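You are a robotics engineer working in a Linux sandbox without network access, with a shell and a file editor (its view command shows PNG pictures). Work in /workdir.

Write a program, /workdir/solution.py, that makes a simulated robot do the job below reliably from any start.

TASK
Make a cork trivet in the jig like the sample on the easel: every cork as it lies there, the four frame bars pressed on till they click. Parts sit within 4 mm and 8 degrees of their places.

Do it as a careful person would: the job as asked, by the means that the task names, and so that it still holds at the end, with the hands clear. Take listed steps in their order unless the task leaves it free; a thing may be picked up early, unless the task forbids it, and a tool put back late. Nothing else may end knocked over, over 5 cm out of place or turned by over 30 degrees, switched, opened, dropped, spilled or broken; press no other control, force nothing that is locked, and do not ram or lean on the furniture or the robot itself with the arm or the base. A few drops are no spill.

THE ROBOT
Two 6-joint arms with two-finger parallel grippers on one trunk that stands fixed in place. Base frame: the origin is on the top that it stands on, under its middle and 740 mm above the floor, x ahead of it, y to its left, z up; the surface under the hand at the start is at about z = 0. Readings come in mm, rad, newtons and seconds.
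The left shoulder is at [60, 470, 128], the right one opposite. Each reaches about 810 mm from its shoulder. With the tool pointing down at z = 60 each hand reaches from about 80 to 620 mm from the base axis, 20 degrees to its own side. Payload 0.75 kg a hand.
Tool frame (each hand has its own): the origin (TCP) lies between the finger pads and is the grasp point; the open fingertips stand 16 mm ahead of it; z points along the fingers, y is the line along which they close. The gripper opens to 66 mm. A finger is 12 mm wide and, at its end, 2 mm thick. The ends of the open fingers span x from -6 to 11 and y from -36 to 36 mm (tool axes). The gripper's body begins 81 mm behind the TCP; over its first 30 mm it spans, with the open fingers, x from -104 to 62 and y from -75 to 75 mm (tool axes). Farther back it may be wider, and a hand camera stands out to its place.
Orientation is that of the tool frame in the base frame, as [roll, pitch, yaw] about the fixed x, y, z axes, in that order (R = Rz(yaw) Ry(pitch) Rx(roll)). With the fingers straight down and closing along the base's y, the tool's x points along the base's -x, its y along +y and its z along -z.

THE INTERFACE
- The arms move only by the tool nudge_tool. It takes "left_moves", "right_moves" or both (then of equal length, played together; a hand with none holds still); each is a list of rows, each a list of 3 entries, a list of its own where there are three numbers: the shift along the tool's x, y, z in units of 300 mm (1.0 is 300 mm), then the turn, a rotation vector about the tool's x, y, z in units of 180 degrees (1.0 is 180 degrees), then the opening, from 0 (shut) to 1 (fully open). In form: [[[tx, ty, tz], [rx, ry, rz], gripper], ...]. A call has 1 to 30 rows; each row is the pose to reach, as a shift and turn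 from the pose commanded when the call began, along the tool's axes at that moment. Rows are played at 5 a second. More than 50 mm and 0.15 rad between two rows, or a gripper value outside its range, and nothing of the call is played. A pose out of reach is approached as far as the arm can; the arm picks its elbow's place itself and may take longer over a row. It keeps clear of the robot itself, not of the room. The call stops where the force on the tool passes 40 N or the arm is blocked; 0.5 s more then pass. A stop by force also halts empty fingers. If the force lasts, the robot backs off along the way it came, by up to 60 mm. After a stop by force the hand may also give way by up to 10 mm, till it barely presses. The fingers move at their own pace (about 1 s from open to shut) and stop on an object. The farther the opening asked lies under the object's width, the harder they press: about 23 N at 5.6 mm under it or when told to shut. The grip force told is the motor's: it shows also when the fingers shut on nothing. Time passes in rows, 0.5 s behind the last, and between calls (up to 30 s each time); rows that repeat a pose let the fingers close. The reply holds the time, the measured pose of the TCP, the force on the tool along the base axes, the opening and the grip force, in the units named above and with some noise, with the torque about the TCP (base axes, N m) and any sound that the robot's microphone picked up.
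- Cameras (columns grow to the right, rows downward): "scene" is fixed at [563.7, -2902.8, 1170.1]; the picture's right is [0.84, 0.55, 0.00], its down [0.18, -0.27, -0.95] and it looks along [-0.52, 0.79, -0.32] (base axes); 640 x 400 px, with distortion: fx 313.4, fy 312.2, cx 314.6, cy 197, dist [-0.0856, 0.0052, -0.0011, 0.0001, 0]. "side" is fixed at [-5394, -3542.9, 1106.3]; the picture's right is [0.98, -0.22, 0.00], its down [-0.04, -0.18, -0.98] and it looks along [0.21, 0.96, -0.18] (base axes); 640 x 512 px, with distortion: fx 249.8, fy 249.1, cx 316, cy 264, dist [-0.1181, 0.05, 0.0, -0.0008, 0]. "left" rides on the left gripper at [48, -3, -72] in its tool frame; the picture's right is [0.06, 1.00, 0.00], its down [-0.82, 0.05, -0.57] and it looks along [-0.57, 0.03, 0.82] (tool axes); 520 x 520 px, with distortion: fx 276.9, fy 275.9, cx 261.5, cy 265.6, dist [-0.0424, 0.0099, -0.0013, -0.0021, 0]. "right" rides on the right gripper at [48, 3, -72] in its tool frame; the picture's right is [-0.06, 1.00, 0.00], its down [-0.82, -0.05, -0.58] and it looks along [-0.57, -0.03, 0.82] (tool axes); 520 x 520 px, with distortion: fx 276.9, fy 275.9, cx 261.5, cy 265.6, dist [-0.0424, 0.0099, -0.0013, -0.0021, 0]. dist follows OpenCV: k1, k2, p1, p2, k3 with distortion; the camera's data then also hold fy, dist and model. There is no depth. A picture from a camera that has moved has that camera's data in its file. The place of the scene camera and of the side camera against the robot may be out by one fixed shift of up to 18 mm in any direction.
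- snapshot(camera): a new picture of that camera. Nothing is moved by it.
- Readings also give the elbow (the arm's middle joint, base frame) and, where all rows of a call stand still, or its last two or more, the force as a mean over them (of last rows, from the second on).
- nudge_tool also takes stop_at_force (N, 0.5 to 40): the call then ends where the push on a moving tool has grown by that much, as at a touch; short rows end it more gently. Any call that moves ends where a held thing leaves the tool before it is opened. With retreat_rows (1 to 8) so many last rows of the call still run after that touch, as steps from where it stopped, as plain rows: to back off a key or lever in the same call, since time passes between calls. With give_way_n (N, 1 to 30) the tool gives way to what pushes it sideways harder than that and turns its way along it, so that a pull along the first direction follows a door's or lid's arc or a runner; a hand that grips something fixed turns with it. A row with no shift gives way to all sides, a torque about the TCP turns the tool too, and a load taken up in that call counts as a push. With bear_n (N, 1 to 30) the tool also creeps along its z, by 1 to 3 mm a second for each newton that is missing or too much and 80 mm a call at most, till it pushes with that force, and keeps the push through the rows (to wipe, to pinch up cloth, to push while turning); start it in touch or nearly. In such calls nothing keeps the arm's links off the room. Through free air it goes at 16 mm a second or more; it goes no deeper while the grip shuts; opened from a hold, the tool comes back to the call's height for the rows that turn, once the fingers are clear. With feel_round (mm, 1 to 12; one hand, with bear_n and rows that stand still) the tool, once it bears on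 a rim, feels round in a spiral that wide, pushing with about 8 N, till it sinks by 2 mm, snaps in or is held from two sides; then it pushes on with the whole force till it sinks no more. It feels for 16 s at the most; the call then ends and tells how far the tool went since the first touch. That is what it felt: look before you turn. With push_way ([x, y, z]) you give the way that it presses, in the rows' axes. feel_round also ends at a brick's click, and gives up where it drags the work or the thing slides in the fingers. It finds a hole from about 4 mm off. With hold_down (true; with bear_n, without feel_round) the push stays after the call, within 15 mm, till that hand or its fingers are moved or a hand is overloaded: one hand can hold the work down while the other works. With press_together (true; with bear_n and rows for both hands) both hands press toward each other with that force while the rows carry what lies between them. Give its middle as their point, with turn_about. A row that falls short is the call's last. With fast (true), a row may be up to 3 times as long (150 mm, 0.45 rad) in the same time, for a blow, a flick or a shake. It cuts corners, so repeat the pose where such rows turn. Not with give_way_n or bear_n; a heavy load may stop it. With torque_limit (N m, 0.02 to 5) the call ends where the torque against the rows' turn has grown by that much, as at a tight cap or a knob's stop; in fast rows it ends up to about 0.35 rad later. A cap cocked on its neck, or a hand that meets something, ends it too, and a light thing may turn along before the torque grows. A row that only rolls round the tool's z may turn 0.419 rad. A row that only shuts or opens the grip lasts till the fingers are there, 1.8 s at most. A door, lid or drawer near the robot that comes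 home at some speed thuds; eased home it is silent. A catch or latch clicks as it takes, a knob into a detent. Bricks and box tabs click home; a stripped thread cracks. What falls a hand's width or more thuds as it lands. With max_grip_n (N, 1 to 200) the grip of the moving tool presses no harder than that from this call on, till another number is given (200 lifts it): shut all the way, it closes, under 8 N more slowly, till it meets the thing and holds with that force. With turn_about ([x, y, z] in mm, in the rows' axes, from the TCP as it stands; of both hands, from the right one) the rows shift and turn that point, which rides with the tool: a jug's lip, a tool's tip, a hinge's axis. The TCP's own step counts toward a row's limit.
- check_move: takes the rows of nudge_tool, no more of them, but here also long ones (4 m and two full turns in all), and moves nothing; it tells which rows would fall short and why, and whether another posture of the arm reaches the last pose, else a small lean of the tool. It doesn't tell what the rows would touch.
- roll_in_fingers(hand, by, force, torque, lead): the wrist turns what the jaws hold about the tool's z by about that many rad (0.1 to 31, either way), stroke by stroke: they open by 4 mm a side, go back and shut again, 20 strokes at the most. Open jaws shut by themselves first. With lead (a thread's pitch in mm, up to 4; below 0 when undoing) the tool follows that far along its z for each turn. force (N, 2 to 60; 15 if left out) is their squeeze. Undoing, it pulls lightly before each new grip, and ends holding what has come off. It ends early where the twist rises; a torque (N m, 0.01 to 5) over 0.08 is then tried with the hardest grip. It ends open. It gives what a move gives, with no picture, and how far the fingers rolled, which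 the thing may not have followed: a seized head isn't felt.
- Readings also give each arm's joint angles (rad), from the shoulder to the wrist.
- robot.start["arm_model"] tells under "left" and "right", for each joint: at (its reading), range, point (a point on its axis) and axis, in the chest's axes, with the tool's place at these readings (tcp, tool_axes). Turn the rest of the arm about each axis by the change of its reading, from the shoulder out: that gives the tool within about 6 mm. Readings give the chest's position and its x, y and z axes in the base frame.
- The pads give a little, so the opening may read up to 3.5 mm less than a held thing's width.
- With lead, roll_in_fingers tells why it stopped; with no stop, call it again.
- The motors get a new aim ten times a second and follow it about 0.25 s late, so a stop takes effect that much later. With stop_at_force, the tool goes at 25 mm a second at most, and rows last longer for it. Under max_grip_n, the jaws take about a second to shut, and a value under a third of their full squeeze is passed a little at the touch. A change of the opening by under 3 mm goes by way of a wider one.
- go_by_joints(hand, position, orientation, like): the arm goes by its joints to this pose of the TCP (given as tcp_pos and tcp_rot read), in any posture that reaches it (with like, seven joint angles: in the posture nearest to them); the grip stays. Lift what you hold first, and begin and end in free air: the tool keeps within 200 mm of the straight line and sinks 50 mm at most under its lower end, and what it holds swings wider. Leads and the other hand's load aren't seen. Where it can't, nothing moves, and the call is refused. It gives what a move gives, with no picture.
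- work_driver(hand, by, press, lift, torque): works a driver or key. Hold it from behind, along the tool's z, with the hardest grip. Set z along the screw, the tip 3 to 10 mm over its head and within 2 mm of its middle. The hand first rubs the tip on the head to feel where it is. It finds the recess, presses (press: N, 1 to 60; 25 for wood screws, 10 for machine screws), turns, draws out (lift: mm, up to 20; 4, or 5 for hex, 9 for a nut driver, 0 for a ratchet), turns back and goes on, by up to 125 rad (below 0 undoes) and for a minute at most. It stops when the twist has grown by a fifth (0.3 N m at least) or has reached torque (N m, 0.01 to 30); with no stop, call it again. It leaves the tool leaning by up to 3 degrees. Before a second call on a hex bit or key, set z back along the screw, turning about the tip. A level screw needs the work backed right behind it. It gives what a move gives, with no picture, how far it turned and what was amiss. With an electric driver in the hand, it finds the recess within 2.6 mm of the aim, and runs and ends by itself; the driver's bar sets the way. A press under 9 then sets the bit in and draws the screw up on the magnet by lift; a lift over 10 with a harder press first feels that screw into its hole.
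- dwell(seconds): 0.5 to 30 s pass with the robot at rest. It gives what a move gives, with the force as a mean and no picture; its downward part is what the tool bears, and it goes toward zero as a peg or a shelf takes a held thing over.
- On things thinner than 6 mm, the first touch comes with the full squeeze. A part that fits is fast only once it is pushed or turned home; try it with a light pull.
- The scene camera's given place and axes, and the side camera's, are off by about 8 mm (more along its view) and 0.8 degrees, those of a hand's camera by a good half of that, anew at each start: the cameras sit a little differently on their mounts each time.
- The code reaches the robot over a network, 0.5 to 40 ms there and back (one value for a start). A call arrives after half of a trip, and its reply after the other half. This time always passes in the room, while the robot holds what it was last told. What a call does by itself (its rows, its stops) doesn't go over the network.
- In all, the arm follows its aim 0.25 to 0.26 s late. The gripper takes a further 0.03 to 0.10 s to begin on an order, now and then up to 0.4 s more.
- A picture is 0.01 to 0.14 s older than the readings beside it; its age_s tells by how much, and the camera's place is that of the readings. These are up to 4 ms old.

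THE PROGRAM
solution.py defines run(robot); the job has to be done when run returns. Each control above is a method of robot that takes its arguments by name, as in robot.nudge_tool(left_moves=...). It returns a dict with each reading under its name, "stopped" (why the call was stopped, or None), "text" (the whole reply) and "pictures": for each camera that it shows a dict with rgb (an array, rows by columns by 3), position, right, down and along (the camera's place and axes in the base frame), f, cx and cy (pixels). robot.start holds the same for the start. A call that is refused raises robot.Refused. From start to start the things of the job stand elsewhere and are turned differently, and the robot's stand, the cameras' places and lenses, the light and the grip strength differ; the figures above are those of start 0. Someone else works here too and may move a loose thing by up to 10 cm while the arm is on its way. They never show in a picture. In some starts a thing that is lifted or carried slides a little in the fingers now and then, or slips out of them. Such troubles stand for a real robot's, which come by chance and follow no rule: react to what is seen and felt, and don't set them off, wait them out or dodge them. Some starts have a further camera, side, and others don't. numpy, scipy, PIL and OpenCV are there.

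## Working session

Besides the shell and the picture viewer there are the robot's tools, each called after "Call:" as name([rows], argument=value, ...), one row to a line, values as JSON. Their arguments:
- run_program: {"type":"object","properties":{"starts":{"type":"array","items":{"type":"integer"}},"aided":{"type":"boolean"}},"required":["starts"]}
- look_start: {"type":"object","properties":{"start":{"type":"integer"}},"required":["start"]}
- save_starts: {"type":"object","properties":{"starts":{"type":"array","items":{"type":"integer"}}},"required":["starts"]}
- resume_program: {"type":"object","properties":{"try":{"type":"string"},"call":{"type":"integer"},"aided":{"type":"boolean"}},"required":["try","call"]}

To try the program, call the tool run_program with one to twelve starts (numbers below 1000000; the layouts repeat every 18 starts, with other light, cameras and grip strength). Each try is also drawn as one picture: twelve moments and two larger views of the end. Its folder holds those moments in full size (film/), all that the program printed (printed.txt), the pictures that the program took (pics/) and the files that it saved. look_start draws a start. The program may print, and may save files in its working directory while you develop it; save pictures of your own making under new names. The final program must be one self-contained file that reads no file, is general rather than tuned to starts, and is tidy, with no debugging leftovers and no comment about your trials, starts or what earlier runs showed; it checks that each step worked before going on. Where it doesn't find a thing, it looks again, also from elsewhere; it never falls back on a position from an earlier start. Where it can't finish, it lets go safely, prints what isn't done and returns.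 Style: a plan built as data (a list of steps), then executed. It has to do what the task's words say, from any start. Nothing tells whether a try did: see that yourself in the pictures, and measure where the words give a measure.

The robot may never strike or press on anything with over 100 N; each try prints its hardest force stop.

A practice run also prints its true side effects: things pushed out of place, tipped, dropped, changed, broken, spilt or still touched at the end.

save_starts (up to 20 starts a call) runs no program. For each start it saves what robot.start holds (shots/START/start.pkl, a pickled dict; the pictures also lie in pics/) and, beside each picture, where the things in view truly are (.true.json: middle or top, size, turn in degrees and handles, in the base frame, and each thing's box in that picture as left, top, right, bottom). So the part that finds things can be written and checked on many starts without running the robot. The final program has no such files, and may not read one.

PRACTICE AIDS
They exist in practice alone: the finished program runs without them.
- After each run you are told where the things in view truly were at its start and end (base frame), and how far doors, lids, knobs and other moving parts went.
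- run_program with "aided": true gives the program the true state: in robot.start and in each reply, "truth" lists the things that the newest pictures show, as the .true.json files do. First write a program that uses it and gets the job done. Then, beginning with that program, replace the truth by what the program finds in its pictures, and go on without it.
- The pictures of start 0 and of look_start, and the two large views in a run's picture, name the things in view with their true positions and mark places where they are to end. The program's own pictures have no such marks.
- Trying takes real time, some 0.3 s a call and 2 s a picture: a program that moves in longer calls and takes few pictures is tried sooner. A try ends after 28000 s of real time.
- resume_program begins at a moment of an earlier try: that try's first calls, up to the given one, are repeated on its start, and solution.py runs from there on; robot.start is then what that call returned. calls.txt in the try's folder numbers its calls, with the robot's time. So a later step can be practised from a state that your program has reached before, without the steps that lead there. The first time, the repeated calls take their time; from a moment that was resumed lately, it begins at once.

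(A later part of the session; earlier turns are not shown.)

```bash
cd /workdir && ls && wc -l src/*.py && cat build.py
```

```text
a1.py
a2.py
a3.py
a4.py
a5.py
a6.py
a7.py
a8.py
a9.py
build.py
cols.py
core.py
d1.py
d2.py
d3.py
d3_body.py
d4.py
devlib.py
e1.py
e2.py
e3.py
e4.py
e5.py
e6.py
kin.py
leads.py
mkstate.py
montage.py
off2.py
offline.py
ortho.py
pics
poses12.pkl
poses6.pkl
poses8.pkl
q1.py
q2.py
q3.py
q4.py
q5.py
q6.py
q7.py
q8.py
q9.py
recs.py
runs
scenes.pkl
shots
sm.py
solution.py
src
src_020
src_old
start0
state_blob.py
t1.py
t2.py
t3.py
t4.py
t5.py
t6.py
t7.py
v
vis0.py
   28 src/dev.py
   80 src/p1_geometry.py
  217 src/p2_arm.py
  188 src/p3_pictures.py
  149 src/p4_board.py
  125 src/p5_room.py
  220 src/p6_search.py
  144 src/p7_closeups.py
  160 src/p8_plans.py
  496 src/p9_job.py
 1807 total
import sys,glob
parts=sorted(glob.glob('/workdir/src/p*.py'))
txt=''.join(open(p).read() for p in parts)
if len(sys.argv)>1 and sys.argv[1]=='final':
    txt=''.join(l for l in txt.splitlines(True) if not l.rstrip().endswith('# dev'))
else:
    open('/workdir/core.py','w').write(txt+'\ndef LOG(*a,**k): pass\ndef NOTE(*a,**k): pass\n')
    txt+='\nmain_run=globals().get("run")\n'+open('/workdir/src/dev.py').read()
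    txt+='\n'+(open(sys.argv[1]).read() if len(sys.argv)>1 else 'def dev_main(robot): main_run(robot)\n')
open('/workdir/solution.py','w').write(txt.rstrip()+'\n')
```

```bash
cd /workdir && cat src/p1*.py src/p2*.py src/p3*.py
```

```text
"""Make a cork trivet in the jig like the sample on the easel.

Each arm first calibrates itself by looking at the board and at its own fingers. The hand
cameras then find the parts and read the sample, a plan is drawn up as a list of steps, and
each step is carried out and checked by sight. Lengths are in mm and angles in rad; poses
are 4 x 4 matrices.
"""
import itertools
from contextlib import suppress
from dataclasses import dataclass, field
from functools import cache, cached_property, partial

import cv2
import numpy as np
from scipy.optimize import least_squares, minimize
from scipy.spatial.transform import Rotation


class Trouble(Exception):
    """Something did not go as it should."""


# ---------------------------------------------------------------------------- geometry

def shift(x=0.0, y=0.0, z=0.0):
    pose = np.eye(4)
    pose[:3, 3] = x, y, z
    return pose


def turn(x=0.0, y=0.0, z=0.0):
    pose = np.eye(4)
    pose[:3, :3] = cv2.Rodrigues(np.array([x, y, z], float))[0]
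    return pose


def planar(x, y, yaw, z=0.0):
    return shift(x, y, z) @ turn(z=yaw)


def from_twist(v):
    return shift(*v[:3]) @ turn(*v[3:])


def to_twist(pose):
    return np.r_[pose[:3, 3], Rotation.from_matrix(pose[:3, :3]).as_rotvec()]


def inverse(pose):
    result = np.eye(4)
    result[:3, :3] = pose[:3, :3].T
    result[:3, 3] = -pose[:3, :3].T @ pose[:3, 3]
    return result


def apply(pose, points):
    return np.asarray(points, float) @ pose[:3, :3].T + pose[:3, 3]


def yaw_of(pose):
    return np.arctan2(pose[1, 0], pose[0, 0])


def wrap(angle, period=2 * np.pi):
    return (angle + period / 2) % period - period / 2


def norm(v, axis=-1):
    return np.linalg.norm(v, axis=axis)


def unit(v):
    v = np.asarray(v, float)
    return v / np.maximum(norm(v), 1e-9)[..., None]


def grid(*axes):
    return np.stack(np.meshgrid(*axes, indexing="ij"), -1).astype(float)


# ---------------------------------------------------------------------------- the arms

UPPER_ARM, ELBOW_BEND, FOREARM, HAND = 305.9, 0.1974, 300.0, 199.3
JOINT_LOW = np.array([-2.9, -1.7, 0.68, -1.4, 0.25, -2.95])   # the elbow keeps off full stretch
JOINT_HIGH = np.array([2.9, 1.17, 2.9, 1.4, 2.14, 2.95])
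LONGEST_REACH, FULL_OPENING = 586.0, 66.0
TIPS = shift(3.4, 0, 16)                # the point between the fingertips, in the tool frame
DOWN = turn(y=np.pi)                    # fingers down, closing along y
CAMERA_MOUNT = {
    "left": shift(47.5, -3, -71.5) @ turn(-0.4901, -0.4613, 1.4603),
    "right": shift(47.5, 3, -71.7) @ turn(-0.4693, -0.4978, 1.5750),
}
# Expected size of an arm's errors: six joint zeros, the sag of three joints, the camera mount.
ERROR_SIZE = np.r_[0.04, 0.03, 0.03, 0.07, 0.05, 0.08, [0.004] * 3, [4.0] * 3, [0.008] * 3]
SHOULDER_BAND_SLOPE = np.array([-57e-6, 30e-6])     # sag and friction grow with each mm of reach


class Arm:
    """One arm: its geometry, its errors as calibrated, and the friction in its joints.

    Joint angles q are as the motors read them. Poses are the true ones, of the fingertips.
    """

    def __init__(self, robot, side):
        self.robot, self.side = robot, side
        self.shoulder = np.add(robot.start["chest position"],
                               robot.start["arm_model"][side]["point"][1])
        self.outward = np.sign(self.shoulder[1])
        self.errors = np.zeros(len(ERROR_SIZE))
        self.reading = robot.start
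        self.grip = 1.0
        self.load = None                # the part held, with its pose in the fingertips' frame
        self.clicks = 0                 # catches heard to take, less those heard to come undone
        self.table_colours = []
        # To move, a joint needs its command to lead it by band[0] +- band[1].
        self.band = np.array([[0, -19, -7, 0, 0, 0], [2.4, 17, 7.5, 1.5, 3.5, 3.5]]).T / 1000
        self.band_spread = np.einsum("j,ab->jab", np.array([1, 4, 3, 2, 2, 2]) ** 2 / 1e6, np.eye(2))
        self.command = self.forward(self.q + self.lead(self.q, 0))
        self.in_step = False

    def forward(self, q):
        """The tool frame at these joint angles."""
        return (shift(*self.shoulder) @ turn(z=q[0]) @ turn(y=q[1] + ELBOW_BEND)
                @ shift(z=UPPER_ARM) @ turn(y=q[2] - ELBOW_BEND) @ shift(z=FOREARM)
                @ turn(z=q[3]) @ turn(y=q[4]) @ turn(z=q[5]) @ shift(z=HAND))

    @staticmethod
    def bend(reach, height):
        """Shoulder and elbow angles that put the wrist there."""
        cosine = (reach ** 2 + height ** 2 - UPPER_ARM ** 2 - FOREARM ** 2) / (2 * UPPER_ARM * FOREARM)
        elbow = np.arccos(np.clip(cosine, -1, 1))
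        inner = np.arctan2(FOREARM * np.sin(elbow), UPPER_ARM + FOREARM * np.cos(elbow))
        return np.arctan2(reach, height) - inner - ELBOW_BEND, elbow + ELBOW_BEND

    def backward(self, tool):
        """The joint angles for this tool frame."""
        wrist = tool[:3, 3] - HAND * tool[:3, 2] - self.shoulder
        waist = np.arctan2(wrist[1], wrist[0])
        shoulder, elbow = self.bend(norm(wrist[:2]), wrist[2])
        m = (turn(z=waist) @ turn(y=shoulder + elbow)).T[:3, :3] @ tool[:3, :3]
        return np.array([waist, shoulder, elbow, np.arctan2(m[1, 2], m[0, 2]),
                         np.arccos(np.clip(m[2, 2], -1, 1)), np.arctan2(m[2, 1], -m[2, 0])])

    @staticmethod
    def joint_error(q, errors):
        upper, fore, hand = np.sin([q[1] + ELBOW_BEND, q[1] + q[2], q[1] + q[2] + q[4]])
        sag = errors[6:9] * [2 * upper + fore, fore + 0.3 * hand, hand]
        return errors[:6] + [0, sag[0], sag[1], 0, sag[2], 0]

    def mount(self, errors=None):
        errors = self.errors if errors is None else errors
        return CAMERA_MOUNT[self.side] @ from_twist(errors[9:])

    def camera_at(self, q, errors=None):
        errors = self.errors if errors is None else errors
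        return self.forward(q + self.joint_error(q, errors)) @ self.mount(errors)

    def pose_at(self, q):
        return self.forward(q + self.joint_error(q, self.errors)) @ TIPS

    def joints_for(self, pose):
        true = self.backward(pose @ inverse(TIPS))
        return true - self.joint_error(true - self.errors[:6], self.errors)

    @property
    def q(self):
        tool = shift(*self.reading[self.side + "_tcp_pos"])
        tool[:3, :3] = Rotation.from_euler("xyz", self.reading[self.side + "_tcp_rot"]).as_matrix()
        return self.backward(tool)

    @property
    def pose(self):
        return self.pose_at(self.q)

    @property
    def opening(self):
        return self.reading[self.side + "_opening"]

    def send(self, commands):
        """Plays commanded tool frames; it is trouble if the arm stops or falls short."""
        rows, last = [], self.command
        for command in commands:
            step = to_twist(inverse(last) @ command)
            count = int(max(norm(step[:3]) / 48, norm(step[3:]) / 0.145)) + 1
            rows += [last @ from_twist(step * (k + 1) / count) for k in range(count)]
            last = command
        while rows:
            steps = np.array([to_twist(inverse(self.command) @ row) for row in rows[:30]])
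            count = int(np.argmax(np.r_[norm(steps[:, 3:]) > 2.9, True]))
            moves = [[(s[:3] / 300).tolist(), (s[3:] / np.pi).tolist(), float(self.grip)]
                     for s in steps[:count]]
            self.reading = self.robot.nudge_tool(**{self.side + "_moves": moves})
            self.command, rows = rows[count - 1], rows[count:]
            heard = str(self.reading.get("heard"))
            self.clicks += heard.count("snap") + heard.count("click") - heard.count("pop")
            faults = [why for name, why in self.reading.items() if name == "stopped" or "out of reach" in name]
            if any(faults):
                self.command, self.in_step = self.forward(self.q), False
                raise Trouble(f"the {self.side} arm fell short: {next(filter(None, faults))}")

    def get_in_step(self):
        """Sets the robot's commanded pose to a known one. Only for free air."""
        if not self.in_step:
            angles = Rotation.from_matrix(self.command[:3, :3]).as_euler("xyz")
            with suppress(self.robot.Refused):
                self.reading = self.robot.go_by_joints(
                    hand=self.side, position=self.command[:3, 3].tolist(),
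                    orientation=angles.tolist(), like=self.reading[self.side + "_joint angles"])
                self.in_step = not self.reading["stopped"]

    def lead(self, q, way):
        """How far each joint's command must lead it against weight and friction."""
        band = self.band.copy()
        band[1] += SHOULDER_BAND_SLOPE * (self.spread(q)[1] - 400)
        return band[:, 0] + way * band[:, 1]

    def follow(self, path, learn=True):
        """Moves through joint angles, each joint led by as much as it needs."""
        start = self.q
        commands, behind, way = [], start, np.zeros(6)
        for q in path:
            moving = np.abs(q - behind) > 0.0008
            way, behind = np.where(moving, np.sign(q - behind), way), np.where(moving, q, behind)
            commands.append(self.forward(q + self.lead(q, way)))
        self.send(commands)
        if learn:
            self.learn_friction(way, norm(path[-1] - start), len(path))

    def learn_friction(self, way, travel, rows):
        """A Kalman update of each joint's band from the lead at which it came to rest."""
        surprise = self.backward(self.command) - self.q - self.lead(self.q, way)
        drift = np.array([0.7, 1.5, 1.5, 1.5, 1.5, 1.5]) ** 2 / 1e6 * (0.05 + min(4 * travel, 2.0))
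        noise = np.array([1.6, 3.5, 4, 2.5, 4, 3]) ** 2 / 1e6 * (1 + (10 * travel / rows) ** 2)
        for j in range(6):
            spread = self.band_spread[j] + np.diag([drift[j], drift[j] / 8])
            if way[j]:
                h = np.array([1.0, way[j]])
                gain = spread @ h / (h @ spread @ h + noise[j])
                self.band[j] += gain * np.clip(surprise[j], -0.012, 0.012)
                spread -= np.outer(gain, h @ spread)
            self.band_spread[j] = spread
        self.band[:, 1] = np.clip(self.band[:, 1], 0.0005, [0.006, 0.03, 0.012, 0.006, 0.008, 0.008])

    def line(self, goal, step):
        """Joint angles along the straight way from here to a pose."""
        here = self.pose
        move = to_twist(inverse(here) @ goal)
        count = int(max(norm(move[:3]) / step, norm(move[3:]) / 0.08)) + 1
        return [np.clip(self.joints_for(here @ from_twist(move * (k + 1) / count)), JOINT_LOW - 0.08, JOINT_HIGH + 0.03)
                for k in range(count)]

    def slide(self, goal, step=8.0, learn=True):
        self.follow(self.line(goal, step), learn)

    def settle(self, goal, tolerance, step=8.0):
        """Slides to a pose and nudges the hand until it rests this near to it; tells how near it got."""
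        for attempt in range(7):
            path = self.line(goal, 3.0 if attempt else step)
            self.follow(path + path[-1:])
            miss = norm((self.pose - goal)[:3, 3] * [1, 1, 0.4])
            LOG("    settle", attempt, (self.pose - goal)[:3, 3])  # dev
            if miss < tolerance * (1 + 0.1 * attempt) or (attempt and miss > 6):
                break
        return miss

    @staticmethod
    def spread(q):
        """A posture as waist angle, the wrist's reach and height, and the hand's three angles."""
        reach = UPPER_ARM * np.sin(q[1] + ELBOW_BEND) + FOREARM * np.sin(q[1] + q[2])
        height = UPPER_ARM * np.cos(q[1] + ELBOW_BEND) + FOREARM * np.cos(q[1] + q[2])
        return np.array([q[0], reach, height, q[3], q[1] + q[2] + q[4], q[5]])

    def gather(self, waist, reach, height, roll, pitch, spin):
        shoulder, elbow = self.bend(reach, height)
        q = np.array([waist, shoulder, elbow, roll, pitch - shoulder - elbow, spin])
        return np.clip(q, JOINT_LOW - 0.08, JOINT_HIGH + 0.03)

    def drawn_in(self, q, reach, rise, swing):
        """This posture with the wrist raised, swung round the shoulder and no farther out than reach."""
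        posture = self.spread(q) + [swing, 0, rise, 0, 0, 0]
        posture[1] = min(posture[1], reach, np.sqrt(max(LONGEST_REACH ** 2 - posture[2] ** 2, 0)))
        return self.gather(*posture)

    def sweep(self, start, end, step=32.0):
        """Joint angles along an arc round the shoulder, with the wrist's height changing evenly."""
        a, b = self.spread(start), self.spread(end)
        change = b - a
        far = norm(change * [max(a[1], b[1]), 1, 1, HAND, HAND, 0])
        count = int(max(far / step, (abs(change[5] - change[0]) + norm(change[3:5])) / 0.13)) + 1
        return [self.gather(*(a + change * (k + 1) / count)) for k in range(count)]

    def set_opening(self, opening):
        self.grip = float(np.clip(opening / FULL_OPENING, 0, 1))
        rows = int(abs(opening - self.opening) / 13) + 2
        self.send([self.command] * rows)


# ---------------------------------------------------------------------------- pictures

TABLE_COLOUR = np.array([0.635, 1.0, 0.935])


def finger_corners(opening):
    """For each finger, two corners of its tip and the edges that run up from them (tool frame)."""
    return [(*apply(TIPS, [[5, s * (0.505 * opening + 1.9), 0], [-5, s * 0.505 * opening, 0]]),
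             np.array([0.2, s * 0.43, -1]), np.array([-0.36, s * 0.1, -1])) for s in (-1, 1)]


class Picture:
    """A picture from a hand camera, with the true pose of that camera."""

    def __init__(self, arm):
        data = arm.robot.snapshot(camera=arm.side)["pictures"][arm.side]
        self.arm, self.opening = arm, arm.opening
        self.rgb = cv2.GaussianBlur(data["rgb"].astype(np.float32), (0, 0), 0.5)
        self.balance()
        self.focal = np.array([data["f"], data.get("fy", data["f"])])
        self.middle = np.array([data["cx"], data["cy"]])
        self.distortion = np.array(data.get("dist", np.zeros(5)), float)
        read = shift(*data["position"])
        axes = np.array([data["right"], data["down"], data["along"]]).T
        read[:3, :3] = Rotation.from_matrix(axes).as_matrix()
        self.q = arm.backward(read @ inverse(CAMERA_MOUNT[arm.side]))
        self.measured_pose = None

    def balance(self):
        """Evens out the camera's colour cast and notes its exposure, both by the table's colour."""
        pixels = self.rgb[::6, ::6].reshape(-1, 3)
        red, green, blue = pixels.T
        table = pixels[(green > 1.25 * red) & (blue > 0.8 * green) & (green > 70)]
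        if len(table) > 800:
            self.arm.table_colours.append(np.median(table, axis=0))
        seen = np.array(self.arm.table_colours or [150 * TABLE_COLOUR])
        self.rgb *= TABLE_COLOUR / np.median(seen / seen[:, 1:2], axis=0)
        self.brightness = seen[-1, 1]

    @cached_property
    def colours(self):
        """Where each colour shows, and where the picture shows anything but the black robot."""
        red, green, blue = np.moveaxis(self.rgb + 1, -1, 0)
        g, b = green / red, blue / green
        paleness = g + 0.1 * np.log(green / self.brightness)
        robot = (self.rgb.max(-1) < 95) & (np.ptp(self.rgb, axis=-1) < 6 + 0.15 * green)
        masks = dict(
            table=(g > 1.2) & (b > 0.78), wall=(g > 1.1) & (b < 0.78), warm=g < 1.1,
            red=(g < 0.62) & (b > 0.92), brown=(g > 0.45) & (paleness < 0.65) & (b > 0.48) & (b < 0.9),
            pale=(paleness > 0.65) & (g < 1.12) & (b > 0.47) & (b < 0.74 + 0.004 * np.maximum(green - 215, 0)),
            gold=(g > 0.55) & (g < 1.08) & (b < 0.47),
            white=(g > 0.85) & (g < 1.1) & (b > 0.8) & (green > 110))
        colours = {name: (mask & ~robot).astype(np.float32) for name, mask in masks.items()}
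        colours["cork"] = colours["pale"] + colours["red"]
        robot = np.maximum(cv2.erode(robot.astype(np.float32), np.ones((5, 5))), self.fingers)
        colours["seen"] = 1 - cv2.dilate(robot, np.ones((9, 9)))
        return colours

    @cached_property
    def fingers(self):
        """A mask of the two wedges that the fingers take up."""
        mask = np.zeros(self.rgb.shape[:2], np.float32)
        for near, far, outer, inner in finger_corners(self.opening):
            a, b, c, d = self.pixels(apply(inverse(self.arm.mount()), [near + 30 * outer, near, far, far + 30 * inner]))
            corners = [b + 900 * unit(a - b), b, c, c + 900 * unit(d - c)]
            cv2.fillConvexPoly(mask, np.array(corners, np.int32), 1)
        return mask

    @property
    def pose(self):
        return self.arm.camera_at(self.q) if self.measured_pose is None else self.measured_pose

    def pixels(self, points):
        """Where points of the camera's frame show; far outside if they are not before it."""
        depth = np.maximum(points[..., 2], 1e-3)
        x, y = points[..., 0] / depth, points[..., 1] / depth
        k1, k2, p1, p2, k3 = self.distortion
        r2 = np.minimum(x * x + y * y, 3.0)
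        scale = 1 + r2 * (k1 + r2 * (k2 + r2 * k3))
        bent = np.stack([x * scale + 2 * p1 * x * y + p2 * (r2 + 2 * x * x),
                         y * scale + 2 * p2 * x * y + p1 * (r2 + 2 * y * y)], -1)
        return np.where(r2[..., None] < 3.0, bent * self.focal + self.middle, -1000.0)

    def project(self, points):
        return self.pixels(apply(inverse(self.pose), points))

    def on_level(self, pixels, z):
        """The points at height z that these pixels show."""
        matrix = np.array([[self.focal[0], 0, self.middle[0]], [0, self.focal[1], self.middle[1]], [0, 0, 1]])
        flat = cv2.undistortPoints(np.reshape(pixels, (-1, 1, 2)).astype(float), matrix, self.distortion)
        pose = self.pose
        rays = np.c_[flat[:, 0], np.ones(len(flat))] @ pose[:3, :3].T
        return pose[:3, 3] + rays * ((z - pose[2, 3]) / np.minimum(rays[:, 2], -1e-3))[:, None]


def sample(image, pixels, outside=0.0):
    """The image's values at an array of pixels of any shape."""
    flat = np.reshape(pixels, (-1, 2)).astype(np.float32)
    padded = np.resize(flat, (len(flat) // 1024 + 1, 1024, 2))
    values = cv2.remap(image, padded, None, cv2.INTER_LINEAR, borderValue=(outside,) * 4)
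    return values.reshape((-1,) + image.shape[2:])[:len(flat)].reshape(pixels.shape[:-1] + image.shape[2:])


def edge(start, end, outward, kind=0, spacing=3.0):
    """Rows of point, tangent, outward direction and kind along a straight edge."""
    start, end = np.array(start, float), np.array(end, float)
    count = max(2, int(norm(end - start) / spacing))
    points = start + (np.arange(count)[:, None] + 0.5) / count * (end - start)
    return np.c_[points, np.tile(np.r_[unit(end - start), outward, kind], (count, 1))]


def moved_edges(pose, edges):
    rotation = pose[:3, :3].T
    return np.c_[apply(pose, edges[:, :3]), edges[:, 3:6] @ rotation, edges[:, 6:9] @ rotation, edges[:, 9]]


@dataclass
class Fit:
    """The pose of a thing in a camera's frame, and how well the picture bears it out."""
    pose: np.ndarray
    information: np.ndarray
    kinds: np.ndarray
    matched: np.ndarray
    visible: np.ndarray

    def count(self, *kinds):
        return int(self.matched[np.isin(self.kinds, kinds)].sum())

    def share(self, *kinds):
        """How much of these edges was found, of what is in view (a third of them at the least)."""
        chosen = np.isin(self.kinds, kinds)
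        return self.count(*kinds) / max(self.visible[chosen].sum(), chosen.sum() / 3)


def find_edges(picture, edges, judge, radius, clear):
    """Searches across each model edge (camera frame) for the step in colour that judge likes.

    judge(inside, outside, step, kinds) gives the strength of the step and where it may count;
    clear is a mask of where the thing is not hidden.
    """
    points = edges[:, :3]
    centre = picture.pixels(points)
    along = unit(picture.pixels(points + 0.1 * edges[:, 3:6]) - centre)
    across = np.c_[-along[:, 1], along[:, 0]]
    across *= np.sign(np.sum((picture.pixels(points + 0.1 * edges[:, 6:9]) - centre) * across, 1))[:, None]
    offsets = np.arange(-radius - 3.5, radius + 3.6, 0.5)
    profile = sample(picture.rgb, centre[:, None] + across[:, None] * offsets[:, None], np.nan)
    inside, outside = profile[:, 1:-11] + 1, profile[:, 11:-1] + 1
    strength, allowed = judge(inside, outside, profile[:, 8:-4] - profile[:, 4:-8], edges[:, 9:])
    strength = np.nan_to_num(strength)
    before, here, after = strength[:, :-2], strength[:, 1:-1], strength[:, 2:]
    offsets = offsets[7:-7]
    score = here * allowed[:, 1:-1] * (here >= before) * (here >= after) * (1 - 0.5 * (offsets / radius) ** 2)
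    best = np.arange(len(edges)), score.argmax(1)
    fraction = (before - after)[best] / np.minimum((before - 2 * here + after)[best], -1e-6)
    found = centre + across * (offsets[best[1]] + 0.25 * np.clip(fraction, -1, 1))[:, None]
    visible = sample(clear, centre) > 0.5
    return found, across, (score[best] > 0) & visible, visible


def fit_edges(picture, guess, outline, judge, doubt, radii, clear=None):
    """Moves a thing from its guessed pose (camera frame) until its outline lies on the picture's.

    outline(eye) gives the edges as seen from a point of the thing's frame; doubt is how far off
    the guess may be, along and about the thing's axes.
    """
    move, clear = np.zeros(6), 1 - picture.fingers if clear is None else clear
    for radius in radii:
        pose = guess @ from_twist(move)
        edges = outline(inverse(pose)[:3, 3])
        found, across, usable, visible = find_edges(picture, moved_edges(pose, edges), judge, radius, clear)

        def misses(v):
            shown = picture.pixels(apply(guess @ from_twist(v), edges[:, :3]))
            return np.sum((shown - found) * across, 1) * usable

        steps = np.diag([1e-2] * 3 + [1e-4] * 3)
        slopes = np.array([(misses(move + s) - misses(move)) / s.sum() for s in steps]).T
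        for scale in max(radius / 6, 0.4) * np.array([2, 1.4, 1, 1, 1]):
            miss = misses(move)
            weight = 1 / (scale ** 2 + miss ** 2) / 4
            information = slopes.T @ (slopes * weight[:, None])
            prior = 1 / np.square(doubt)
            move = move - np.linalg.solve(information + np.diag(prior), slopes.T @ (weight * miss) + prior * move)
    matched = usable & (np.abs(misses(move)) < 1.0)
    return Fit(guess @ from_twist(move), information, edges[:, 9], matched, visible)
```

```bash
cd /workdir && cat src/p4*.py src/p5*.py
```

```text
# ---------------------------------------------------------------------------- board and fingers

BOARD_HALF, BOARD_TOP, BAR_TOP, JIG_HALF, JIG_TOP, JIG_END = 78.0, 8.0, 24.0, 94.4, 6.0, 49.1
QUARTERS = [turn(z=k * np.pi / 2) for k in range(4)]


def board_outline(eye, bars=(), jig=True):
    """The board's rim (kind 0), or that of the frame bars on it (1), and the jig's corners (2)."""
    edges = []
    for quarter in QUARTERS:
        rim = edge((BOARD_HALF, -76, BOARD_TOP), (BOARD_HALF, 76, BOARD_TOP), (1, 0, 0))
        for bar in bars:
            rim[bar.covers(apply(quarter, rim[:, :3]), 0.5), 2::7] = BAR_TOP, 1
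        if eye @ quarter[:3, 0] > BOARD_HALF:           # from outside, the foot of the side shows
            rim[:, 2], rim[:, 9] = np.where(np.abs(rim[:, 1]) < JIG_END, 0, JIG_TOP), 0
        corners = [edge(*ends, 2) for s in (-1, 1) for ends in (
            [(JIG_HALF, s * 50, JIG_TOP), (JIG_HALF, s * 93.5, JIG_TOP), (1, 0, 0)],
            [(81, s * JIG_END, JIG_TOP), (93.5, s * JIG_END, JIG_TOP), (0, -s, 0)])]
        edges.append(moved_edges(quarter, np.vstack([rim] + corners * jig)))
    return np.vstack(edges)


def judge_board(inside, outside, step, kinds):
    red, green, blue = np.moveaxis(inside, -1, 0)
    wood = ((blue < 0.95 * red) & (green > np.where(kinds, 0.45, 0.68) * red) & (green < 1.08 * red)
            & (outside[..., 2] > 0.7 * outside[..., 0]) & (outside[..., 1] > 0.85 * outside[..., 0]))
    steel = (blue > 0.72 * red) & (green < 1.3 * red) & (outside[..., 1] / outside[..., 0] > 1.2 * green / red)
    change = 2 * step / (inside + outside)
    strength = np.where(kinds < 2, change[..., 2] - change[..., 0], -step[..., 0] / red)
    return strength, np.where(kinds < 2, wood, steel) & (outside[..., 1] > 0.25 * green) & (strength > 0.1)


def finger_outline(opening):
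    """Three edges of each finger as its own camera sees them, in the tool frame."""
    edges = []
    for s, (near, far, outer, inner) in zip((-1, 1), finger_corners(opening)):
        edges += [edge(near + 2 * outer, near + 26 * outer, (1, 0, 0.5), 0, 1.5),
                  edge(far + 2 * inner, far + 30 * inner, (0, -s, 0), 1, 1.5),
                  edge(far + [1, 0, 0], far + [9, 0, 0], (0, -s, 0), 2, 0.7)]
    return np.vstack(edges)


def judge_finger(inside, outside, step, kinds):
    strength = step.max(-1) / (inside.max(-1) + 15)
    return strength, (inside.max(-1) < 75) & (strength > 0.5)


def fit_fingers(picture):
    """The tool frame in the camera's frame, from the outline of the open fingers."""
    edges, mount = finger_outline(picture.opening), picture.arm.mount()
    dark = cv2.GaussianBlur((picture.rgb.max(-1) < 55).astype(np.float32), (0, 0), 1.5)
    steps = np.arange(-12, 12.1, 1.5)
    shifts = grid(steps, steps, steps).reshape(-1, 1, 3)
    contrast = 0
    for s in (-1, 1):
        points = edges[::3, :3] + s * 1.5 * unit(edges[::3, 6:9]) + shifts
        contrast = contrast - s * sample(dark, picture.pixels(apply(inverse(mount), points))).mean(1)
    guess = inverse(mount) @ shift(*shifts[contrast.argmax(), 0])
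    return fit_edges(picture, guess, lambda eye: edges, judge_finger, [3] * 3 + [0.01] * 3, (5, 3, 2), np.ones_like(dark))


def search_board(picture, centre, reach):
    """The board's rough pose: a wooden square with the bare table all round it."""
    red, green, blue = np.moveaxis(picture.rgb, -1, 0)
    wood = (red > blue + 15) & (green > 0.75 * red) & (green < 1.08 * red) & (green > 70)
    table = (green > 1.3 * red) & (green > 50)
    steps = np.arange(-reach - 110, reach + 110.1, 3.0)
    top_view = sample(wood.astype(np.float32) - table,
                      picture.project(grid(centre[0] + steps, centre[1] + steps, [BOARD_TOP])[:, :, 0]))
    best = -np.inf, None
    for yaw in np.radians(np.arange(-45, 45, 5)):
        local = np.abs(apply(turn(z=-yaw), grid(*[np.arange(-36, 37) * 3.0] * 2, [0])[:, :, 0])[..., :2])
        inner, rim = local.max(-1) < BOARD_HALF, (local.max(-1) < 96) & (local.min(-1) < JIG_END)
        pattern = np.where(inner, 1 / inner.sum(), -1.0 * rim / (rim & ~inner).sum()).astype(np.float32)
        score = cv2.matchTemplate(top_view, pattern, cv2.TM_CCORR)
        i, j = np.unravel_index(score.argmax(), score.shape)
        if score[i, j] > best[0]:
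            best = score[i, j], planar(centre[0] + steps[i + 36], centre[1] + steps[j + 36], yaw)
    return best


def whitener(information, extra):
    """Scales a pose's miss to standard deviations, with this much doubt added to the fit's."""
    spread = np.linalg.inv(information + np.diag([1e-4] * 3 + [1.0] * 3)) + np.diag(np.square(extra))
    return np.linalg.cholesky(np.linalg.inv(spread)).T


class Calibration:
    """Estimates the board's pose and both arms' errors from all sightings so far."""

    def __init__(self, arms):
        self.arms, self.board = arms, None
        self.board_sightings, self.finger_sightings = [], []

    def sightings_by(self, arm):
        return sum(seen[0] is arm for seen in self.board_sightings)

    def see_fingers(self, picture):
        fit = fit_fingers(picture)
        good = fit.count(0) >= 20 and fit.count(1) >= 24 and fit.count(2) >= 12
        if good:
            weights = whitener(fit.information, [0.1] * 3 + [0.002] * 3)
            self.finger_sightings.append((picture.arm, fit.pose, weights))
        return good

    def see_board(self, picture):
        """Measures the picture's pose against the empty board and the jig; tells whether that worked."""
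        if self.sightings_by(picture.arm) >= 4:
            guess, doubt, radii, needed = self.board, [2, 2, 2, 0.01, 0.01, 0.01], (6, 3, 2), 60
        else:
            centre, reach = ((300, 0), 250) if self.board is None else (self.board[:2, 3], 90)
            score, guess = search_board(picture, centre, reach)
            if score < 0.9:
                return False
            if self.board is not None:
                guess = guess @ turn(z=np.pi / 2 * np.round(wrap(yaw_of(self.board) - yaw_of(guess)) / (np.pi / 2)))
            doubt, radii, needed = [15, 15, 25, 0.1, 0.1, 0.1], (12, 8, 5, 3, 2), 130
        fit = fit_edges(picture, inverse(picture.pose) @ guess, board_outline, judge_board, doubt, radii)
        LOG("see board", fit.matched.sum(), to_twist(inverse(guess) @ picture.pose @ fit.pose))  # dev
        if fit.matched.sum() < needed:
            return False
        if self.board is None:
            self.board = guess
        self.board_sightings.append((picture.arm, picture.q, fit.pose, whitener(fit.information, [0.25] * 3 + [0.002] * 3)))
        self.update()
        picture.measured_pose = self.board @ inverse(fit.pose)
        return True

    def update(self):
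        """Refits both arms' errors and the board's pose."""
        def unpack(v):
            errors = dict(zip(self.arms, v[:-3].reshape(2, -1) * ERROR_SIZE))
            return errors, planar(v[-3] * 10, v[-2] * 10, v[-1] / 20)

        def misses(v):
            errors, board = unpack(v)
            rows = [weights @ to_twist(inverse(arm.camera_at(q, errors[arm]) @ seen) @ board)
                    for arm, q, seen, weights in self.board_sightings]
            rows += [weights @ to_twist(inverse(arm.mount(errors[arm]) @ seen))
                     for arm, seen, weights in self.finger_sightings]
            return np.concatenate(rows + [v[:-3]])

        start = np.concatenate([arm.errors / ERROR_SIZE for arm in self.arms]
                               + [self.board[:2, 3] / 10, [yaw_of(self.board) * 20]])
        errors, self.board = unpack(least_squares(misses, start, loss="soft_l1", f_scale=3, max_nfev=12).x)
        for arm in self.arms:
            arm.errors = errors[arm]


# ---------------------------------------------------------------------------- getting about

def box_points(xs, ys, zs):
    return grid(xs, ys, zs).reshape(-1, 3)


@cache
def hand_points(opening=FULL_OPENING):
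    """Points on the hull of the hand, in the fingertips' frame: the body and the two wedges of the fingers."""
    return np.vstack([BODY_POINTS] + [box_points(xs, [-opening / 2 - flare, opening / 2 + flare], [z])
                                      for xs, flare, z in (([0], 3, 0), ([-18, 12], 19, -40), ([-32, 20], 37, -76))])


# The rail, the camera, its bracket and the wrist.
BODY_POINTS = np.vstack([
    box_points([-38, 10, 59], [-78, -39, 0, 39, 78], [-95, -127]), box_points([30, 59], [-24, 24], [-76]),
    box_points([75], [-24, 24], [-92, -127]), box_points([-121, -80], [-32, 32], [-97, -161]),
    box_points([-48, 42], [-45, 45], [-170, -215])])
UPPER_ARM_POINTS = np.vstack([box_points([-12], [-14, 14], [310]), box_points([45, 75], [-42, 42], [300])])
SAMPLE_HEIGHT, SAMPLE_LEAN = 85.0, np.radians(55)
TALLEST_PART, CRUISE_HEIGHT = 35.0, 50.0
# How far the wrist may be drawn in, raised and swung aside on its way; the lowest and shortest first.
DETOURS = sorted(itertools.product((600, 480, 400, 330), (0, 25, 70, 130, 200), (0, 0.3, -0.3, 0.6, -0.6)),
                 key=lambda detour: -0.2 * detour[0] + detour[1] + 250 * abs(detour[2]))


def hand_pose(point, yaw=0.0, tilt=0.0):
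    return shift(*point) @ turn(z=yaw) @ DOWN @ turn(y=tilt)


def leaning(arm, pose, lean, pivot=None):
    """The pose with the wrist leant towards the shoulder, about the fingertips or another point."""
    pivot = pose[:3, 3] if pivot is None else pivot
    x, y = unit(pivot[:2] - arm.shoulder[:2])
    return shift(*pivot) @ turn(lean * y, -lean * x) @ shift(*-pivot) @ pose


def raised(pose, height):
    return shift(z=height) @ pose


class Room:
    """What the hands must keep off: the easel, the walls and the robot itself."""

    def __init__(self, arms):
        self.arms = arms
        self.easel = None               # its pose on the table, under the sample's middle
        # Walls, by direction and distance. Until seen, they may stand right beside the arms.
        self.walls = [((0, arm.outward), abs(arm.shoulder[1]) + 100) for arm in arms]

    def clearance(self, points):
        x, y, z = points.T
        gaps = [np.hypot(x, y) - 55]
        for arm in self.arms:
            radius = norm(points[:, :2] - arm.shoulder[:2])
            gaps += [np.maximum(radius - 100, z - 20), np.maximum(radius - 60, z - 170)]
        gaps += [distance - points[:, :2] @ way for way, distance in self.walls]
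        if self.easel is not None:
            x, y, z = apply(inverse(self.easel), points).T
            face = (z - SAMPLE_HEIGHT) * np.cos(SAMPLE_LEAN) - x * np.sin(SAMPLE_LEAN) - 34
            gaps.append(np.max([face, -72 - x, x - 99, np.abs(y) - 96, z - 197], axis=0))
        return np.min(gaps)

    @staticmethod
    def hull(arm, q, opening=FULL_OPENING):
        """Points on the outside of the arm and its hand."""
        true = q + arm.joint_error(q, arm.errors)
        upper_arm = shift(*arm.shoulder) @ turn(z=true[0]) @ turn(y=true[1])
        return np.vstack([apply(upper_arm, UPPER_ARM_POINTS), apply(arm.pose_at(q), hand_points(opening))])

    def room_at(self, arm, pose, margin=0.0, opening=FULL_OPENING):
        """The arm's clearance with its hand at this pose; below zero where it cannot get there."""
        q = arm.joints_for(pose)
        if np.any(q < JOINT_LOW + margin) or np.any(q > JOINT_HIGH - margin):
            return -100.0
        over_parts = 2 * (apply(pose, BODY_POINTS)[:, 2].min() - TALLEST_PART)
        return min(self.clearance(self.hull(arm, q, opening)), self.guard(arm, q), over_parts)

    @staticmethod
    def guard(arm, q):
        """How far the hand is from where the robot, going by its readings, holds it off the arm's foot."""
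        points = apply(arm.forward(q) @ TIPS, hand_points())
        return np.maximum(norm(points[:, :2] - arm.shoulder[:2]) - 92, points[:, 2] - 180).min()

    def path_clearance(self, arm, path):
        """How near the arm and its load come to anything, the things on the table included."""
        points = [self.hull(arm, q) for q in path]
        if arm.load is not None:
            points += [apply(arm.pose_at(q), arm.load.corners()) for q in path]
        points = np.vstack(points)
        return min(self.clearance(points), 2 * (points[:, 2].min() - CRUISE_HEIGHT) + 25, *(self.guard(arm, q) for q in path))

    def route(self, arm, goal):
        """The lowest and most direct way to a pose that keeps clear."""
        start, end = arm.q, arm.joints_for(goal)
        wanted = min(25, self.path_clearance(arm, [start]) - 2, self.path_clearance(arm, [end]) - 2)
        best = -np.inf, None
        for detour in DETOURS:
            stops = [start, arm.drawn_in(start, *detour), arm.drawn_in(end, *detour), end]
            path = [q for a, b in zip(stops, stops[1:]) if norm(a - b) > 1e-3 for q in arm.sweep(a, b)] or [end]
            clearance = self.path_clearance(arm, path)
            if clearance >= wanted:
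                return path
            best = max(best, (clearance, path), key=lambda option: option[0])
        if best[0] < min(wanted, 5):
            raise Trouble(f"the {arm.side} arm finds no free way")
        return best[1]

    def travel(self, arm, goal):
        arm.get_in_step()
        path = self.route(arm, goal)
        arm.follow(path + path[-1:])

    def viewpoint(self, arm, point, distance, yaws, tilt=0.0):
        """A pose within reach from which the point shows above the fingertips."""
        point = np.asarray(point, float)
        for lean in (0, 0.12, -0.12, 0.24, -0.24, 0.36, 0.48, 0.6, 0.72):
            for yaw in yaws:
                pose = hand_pose(point, yaw, tilt) @ shift(0.14 * distance - 32, 0, -distance)
                pose = leaning(arm, pose, lean, point)
                if self.room_at(arm, pose, 0.04) > 25:
                    return pose
        return None
```

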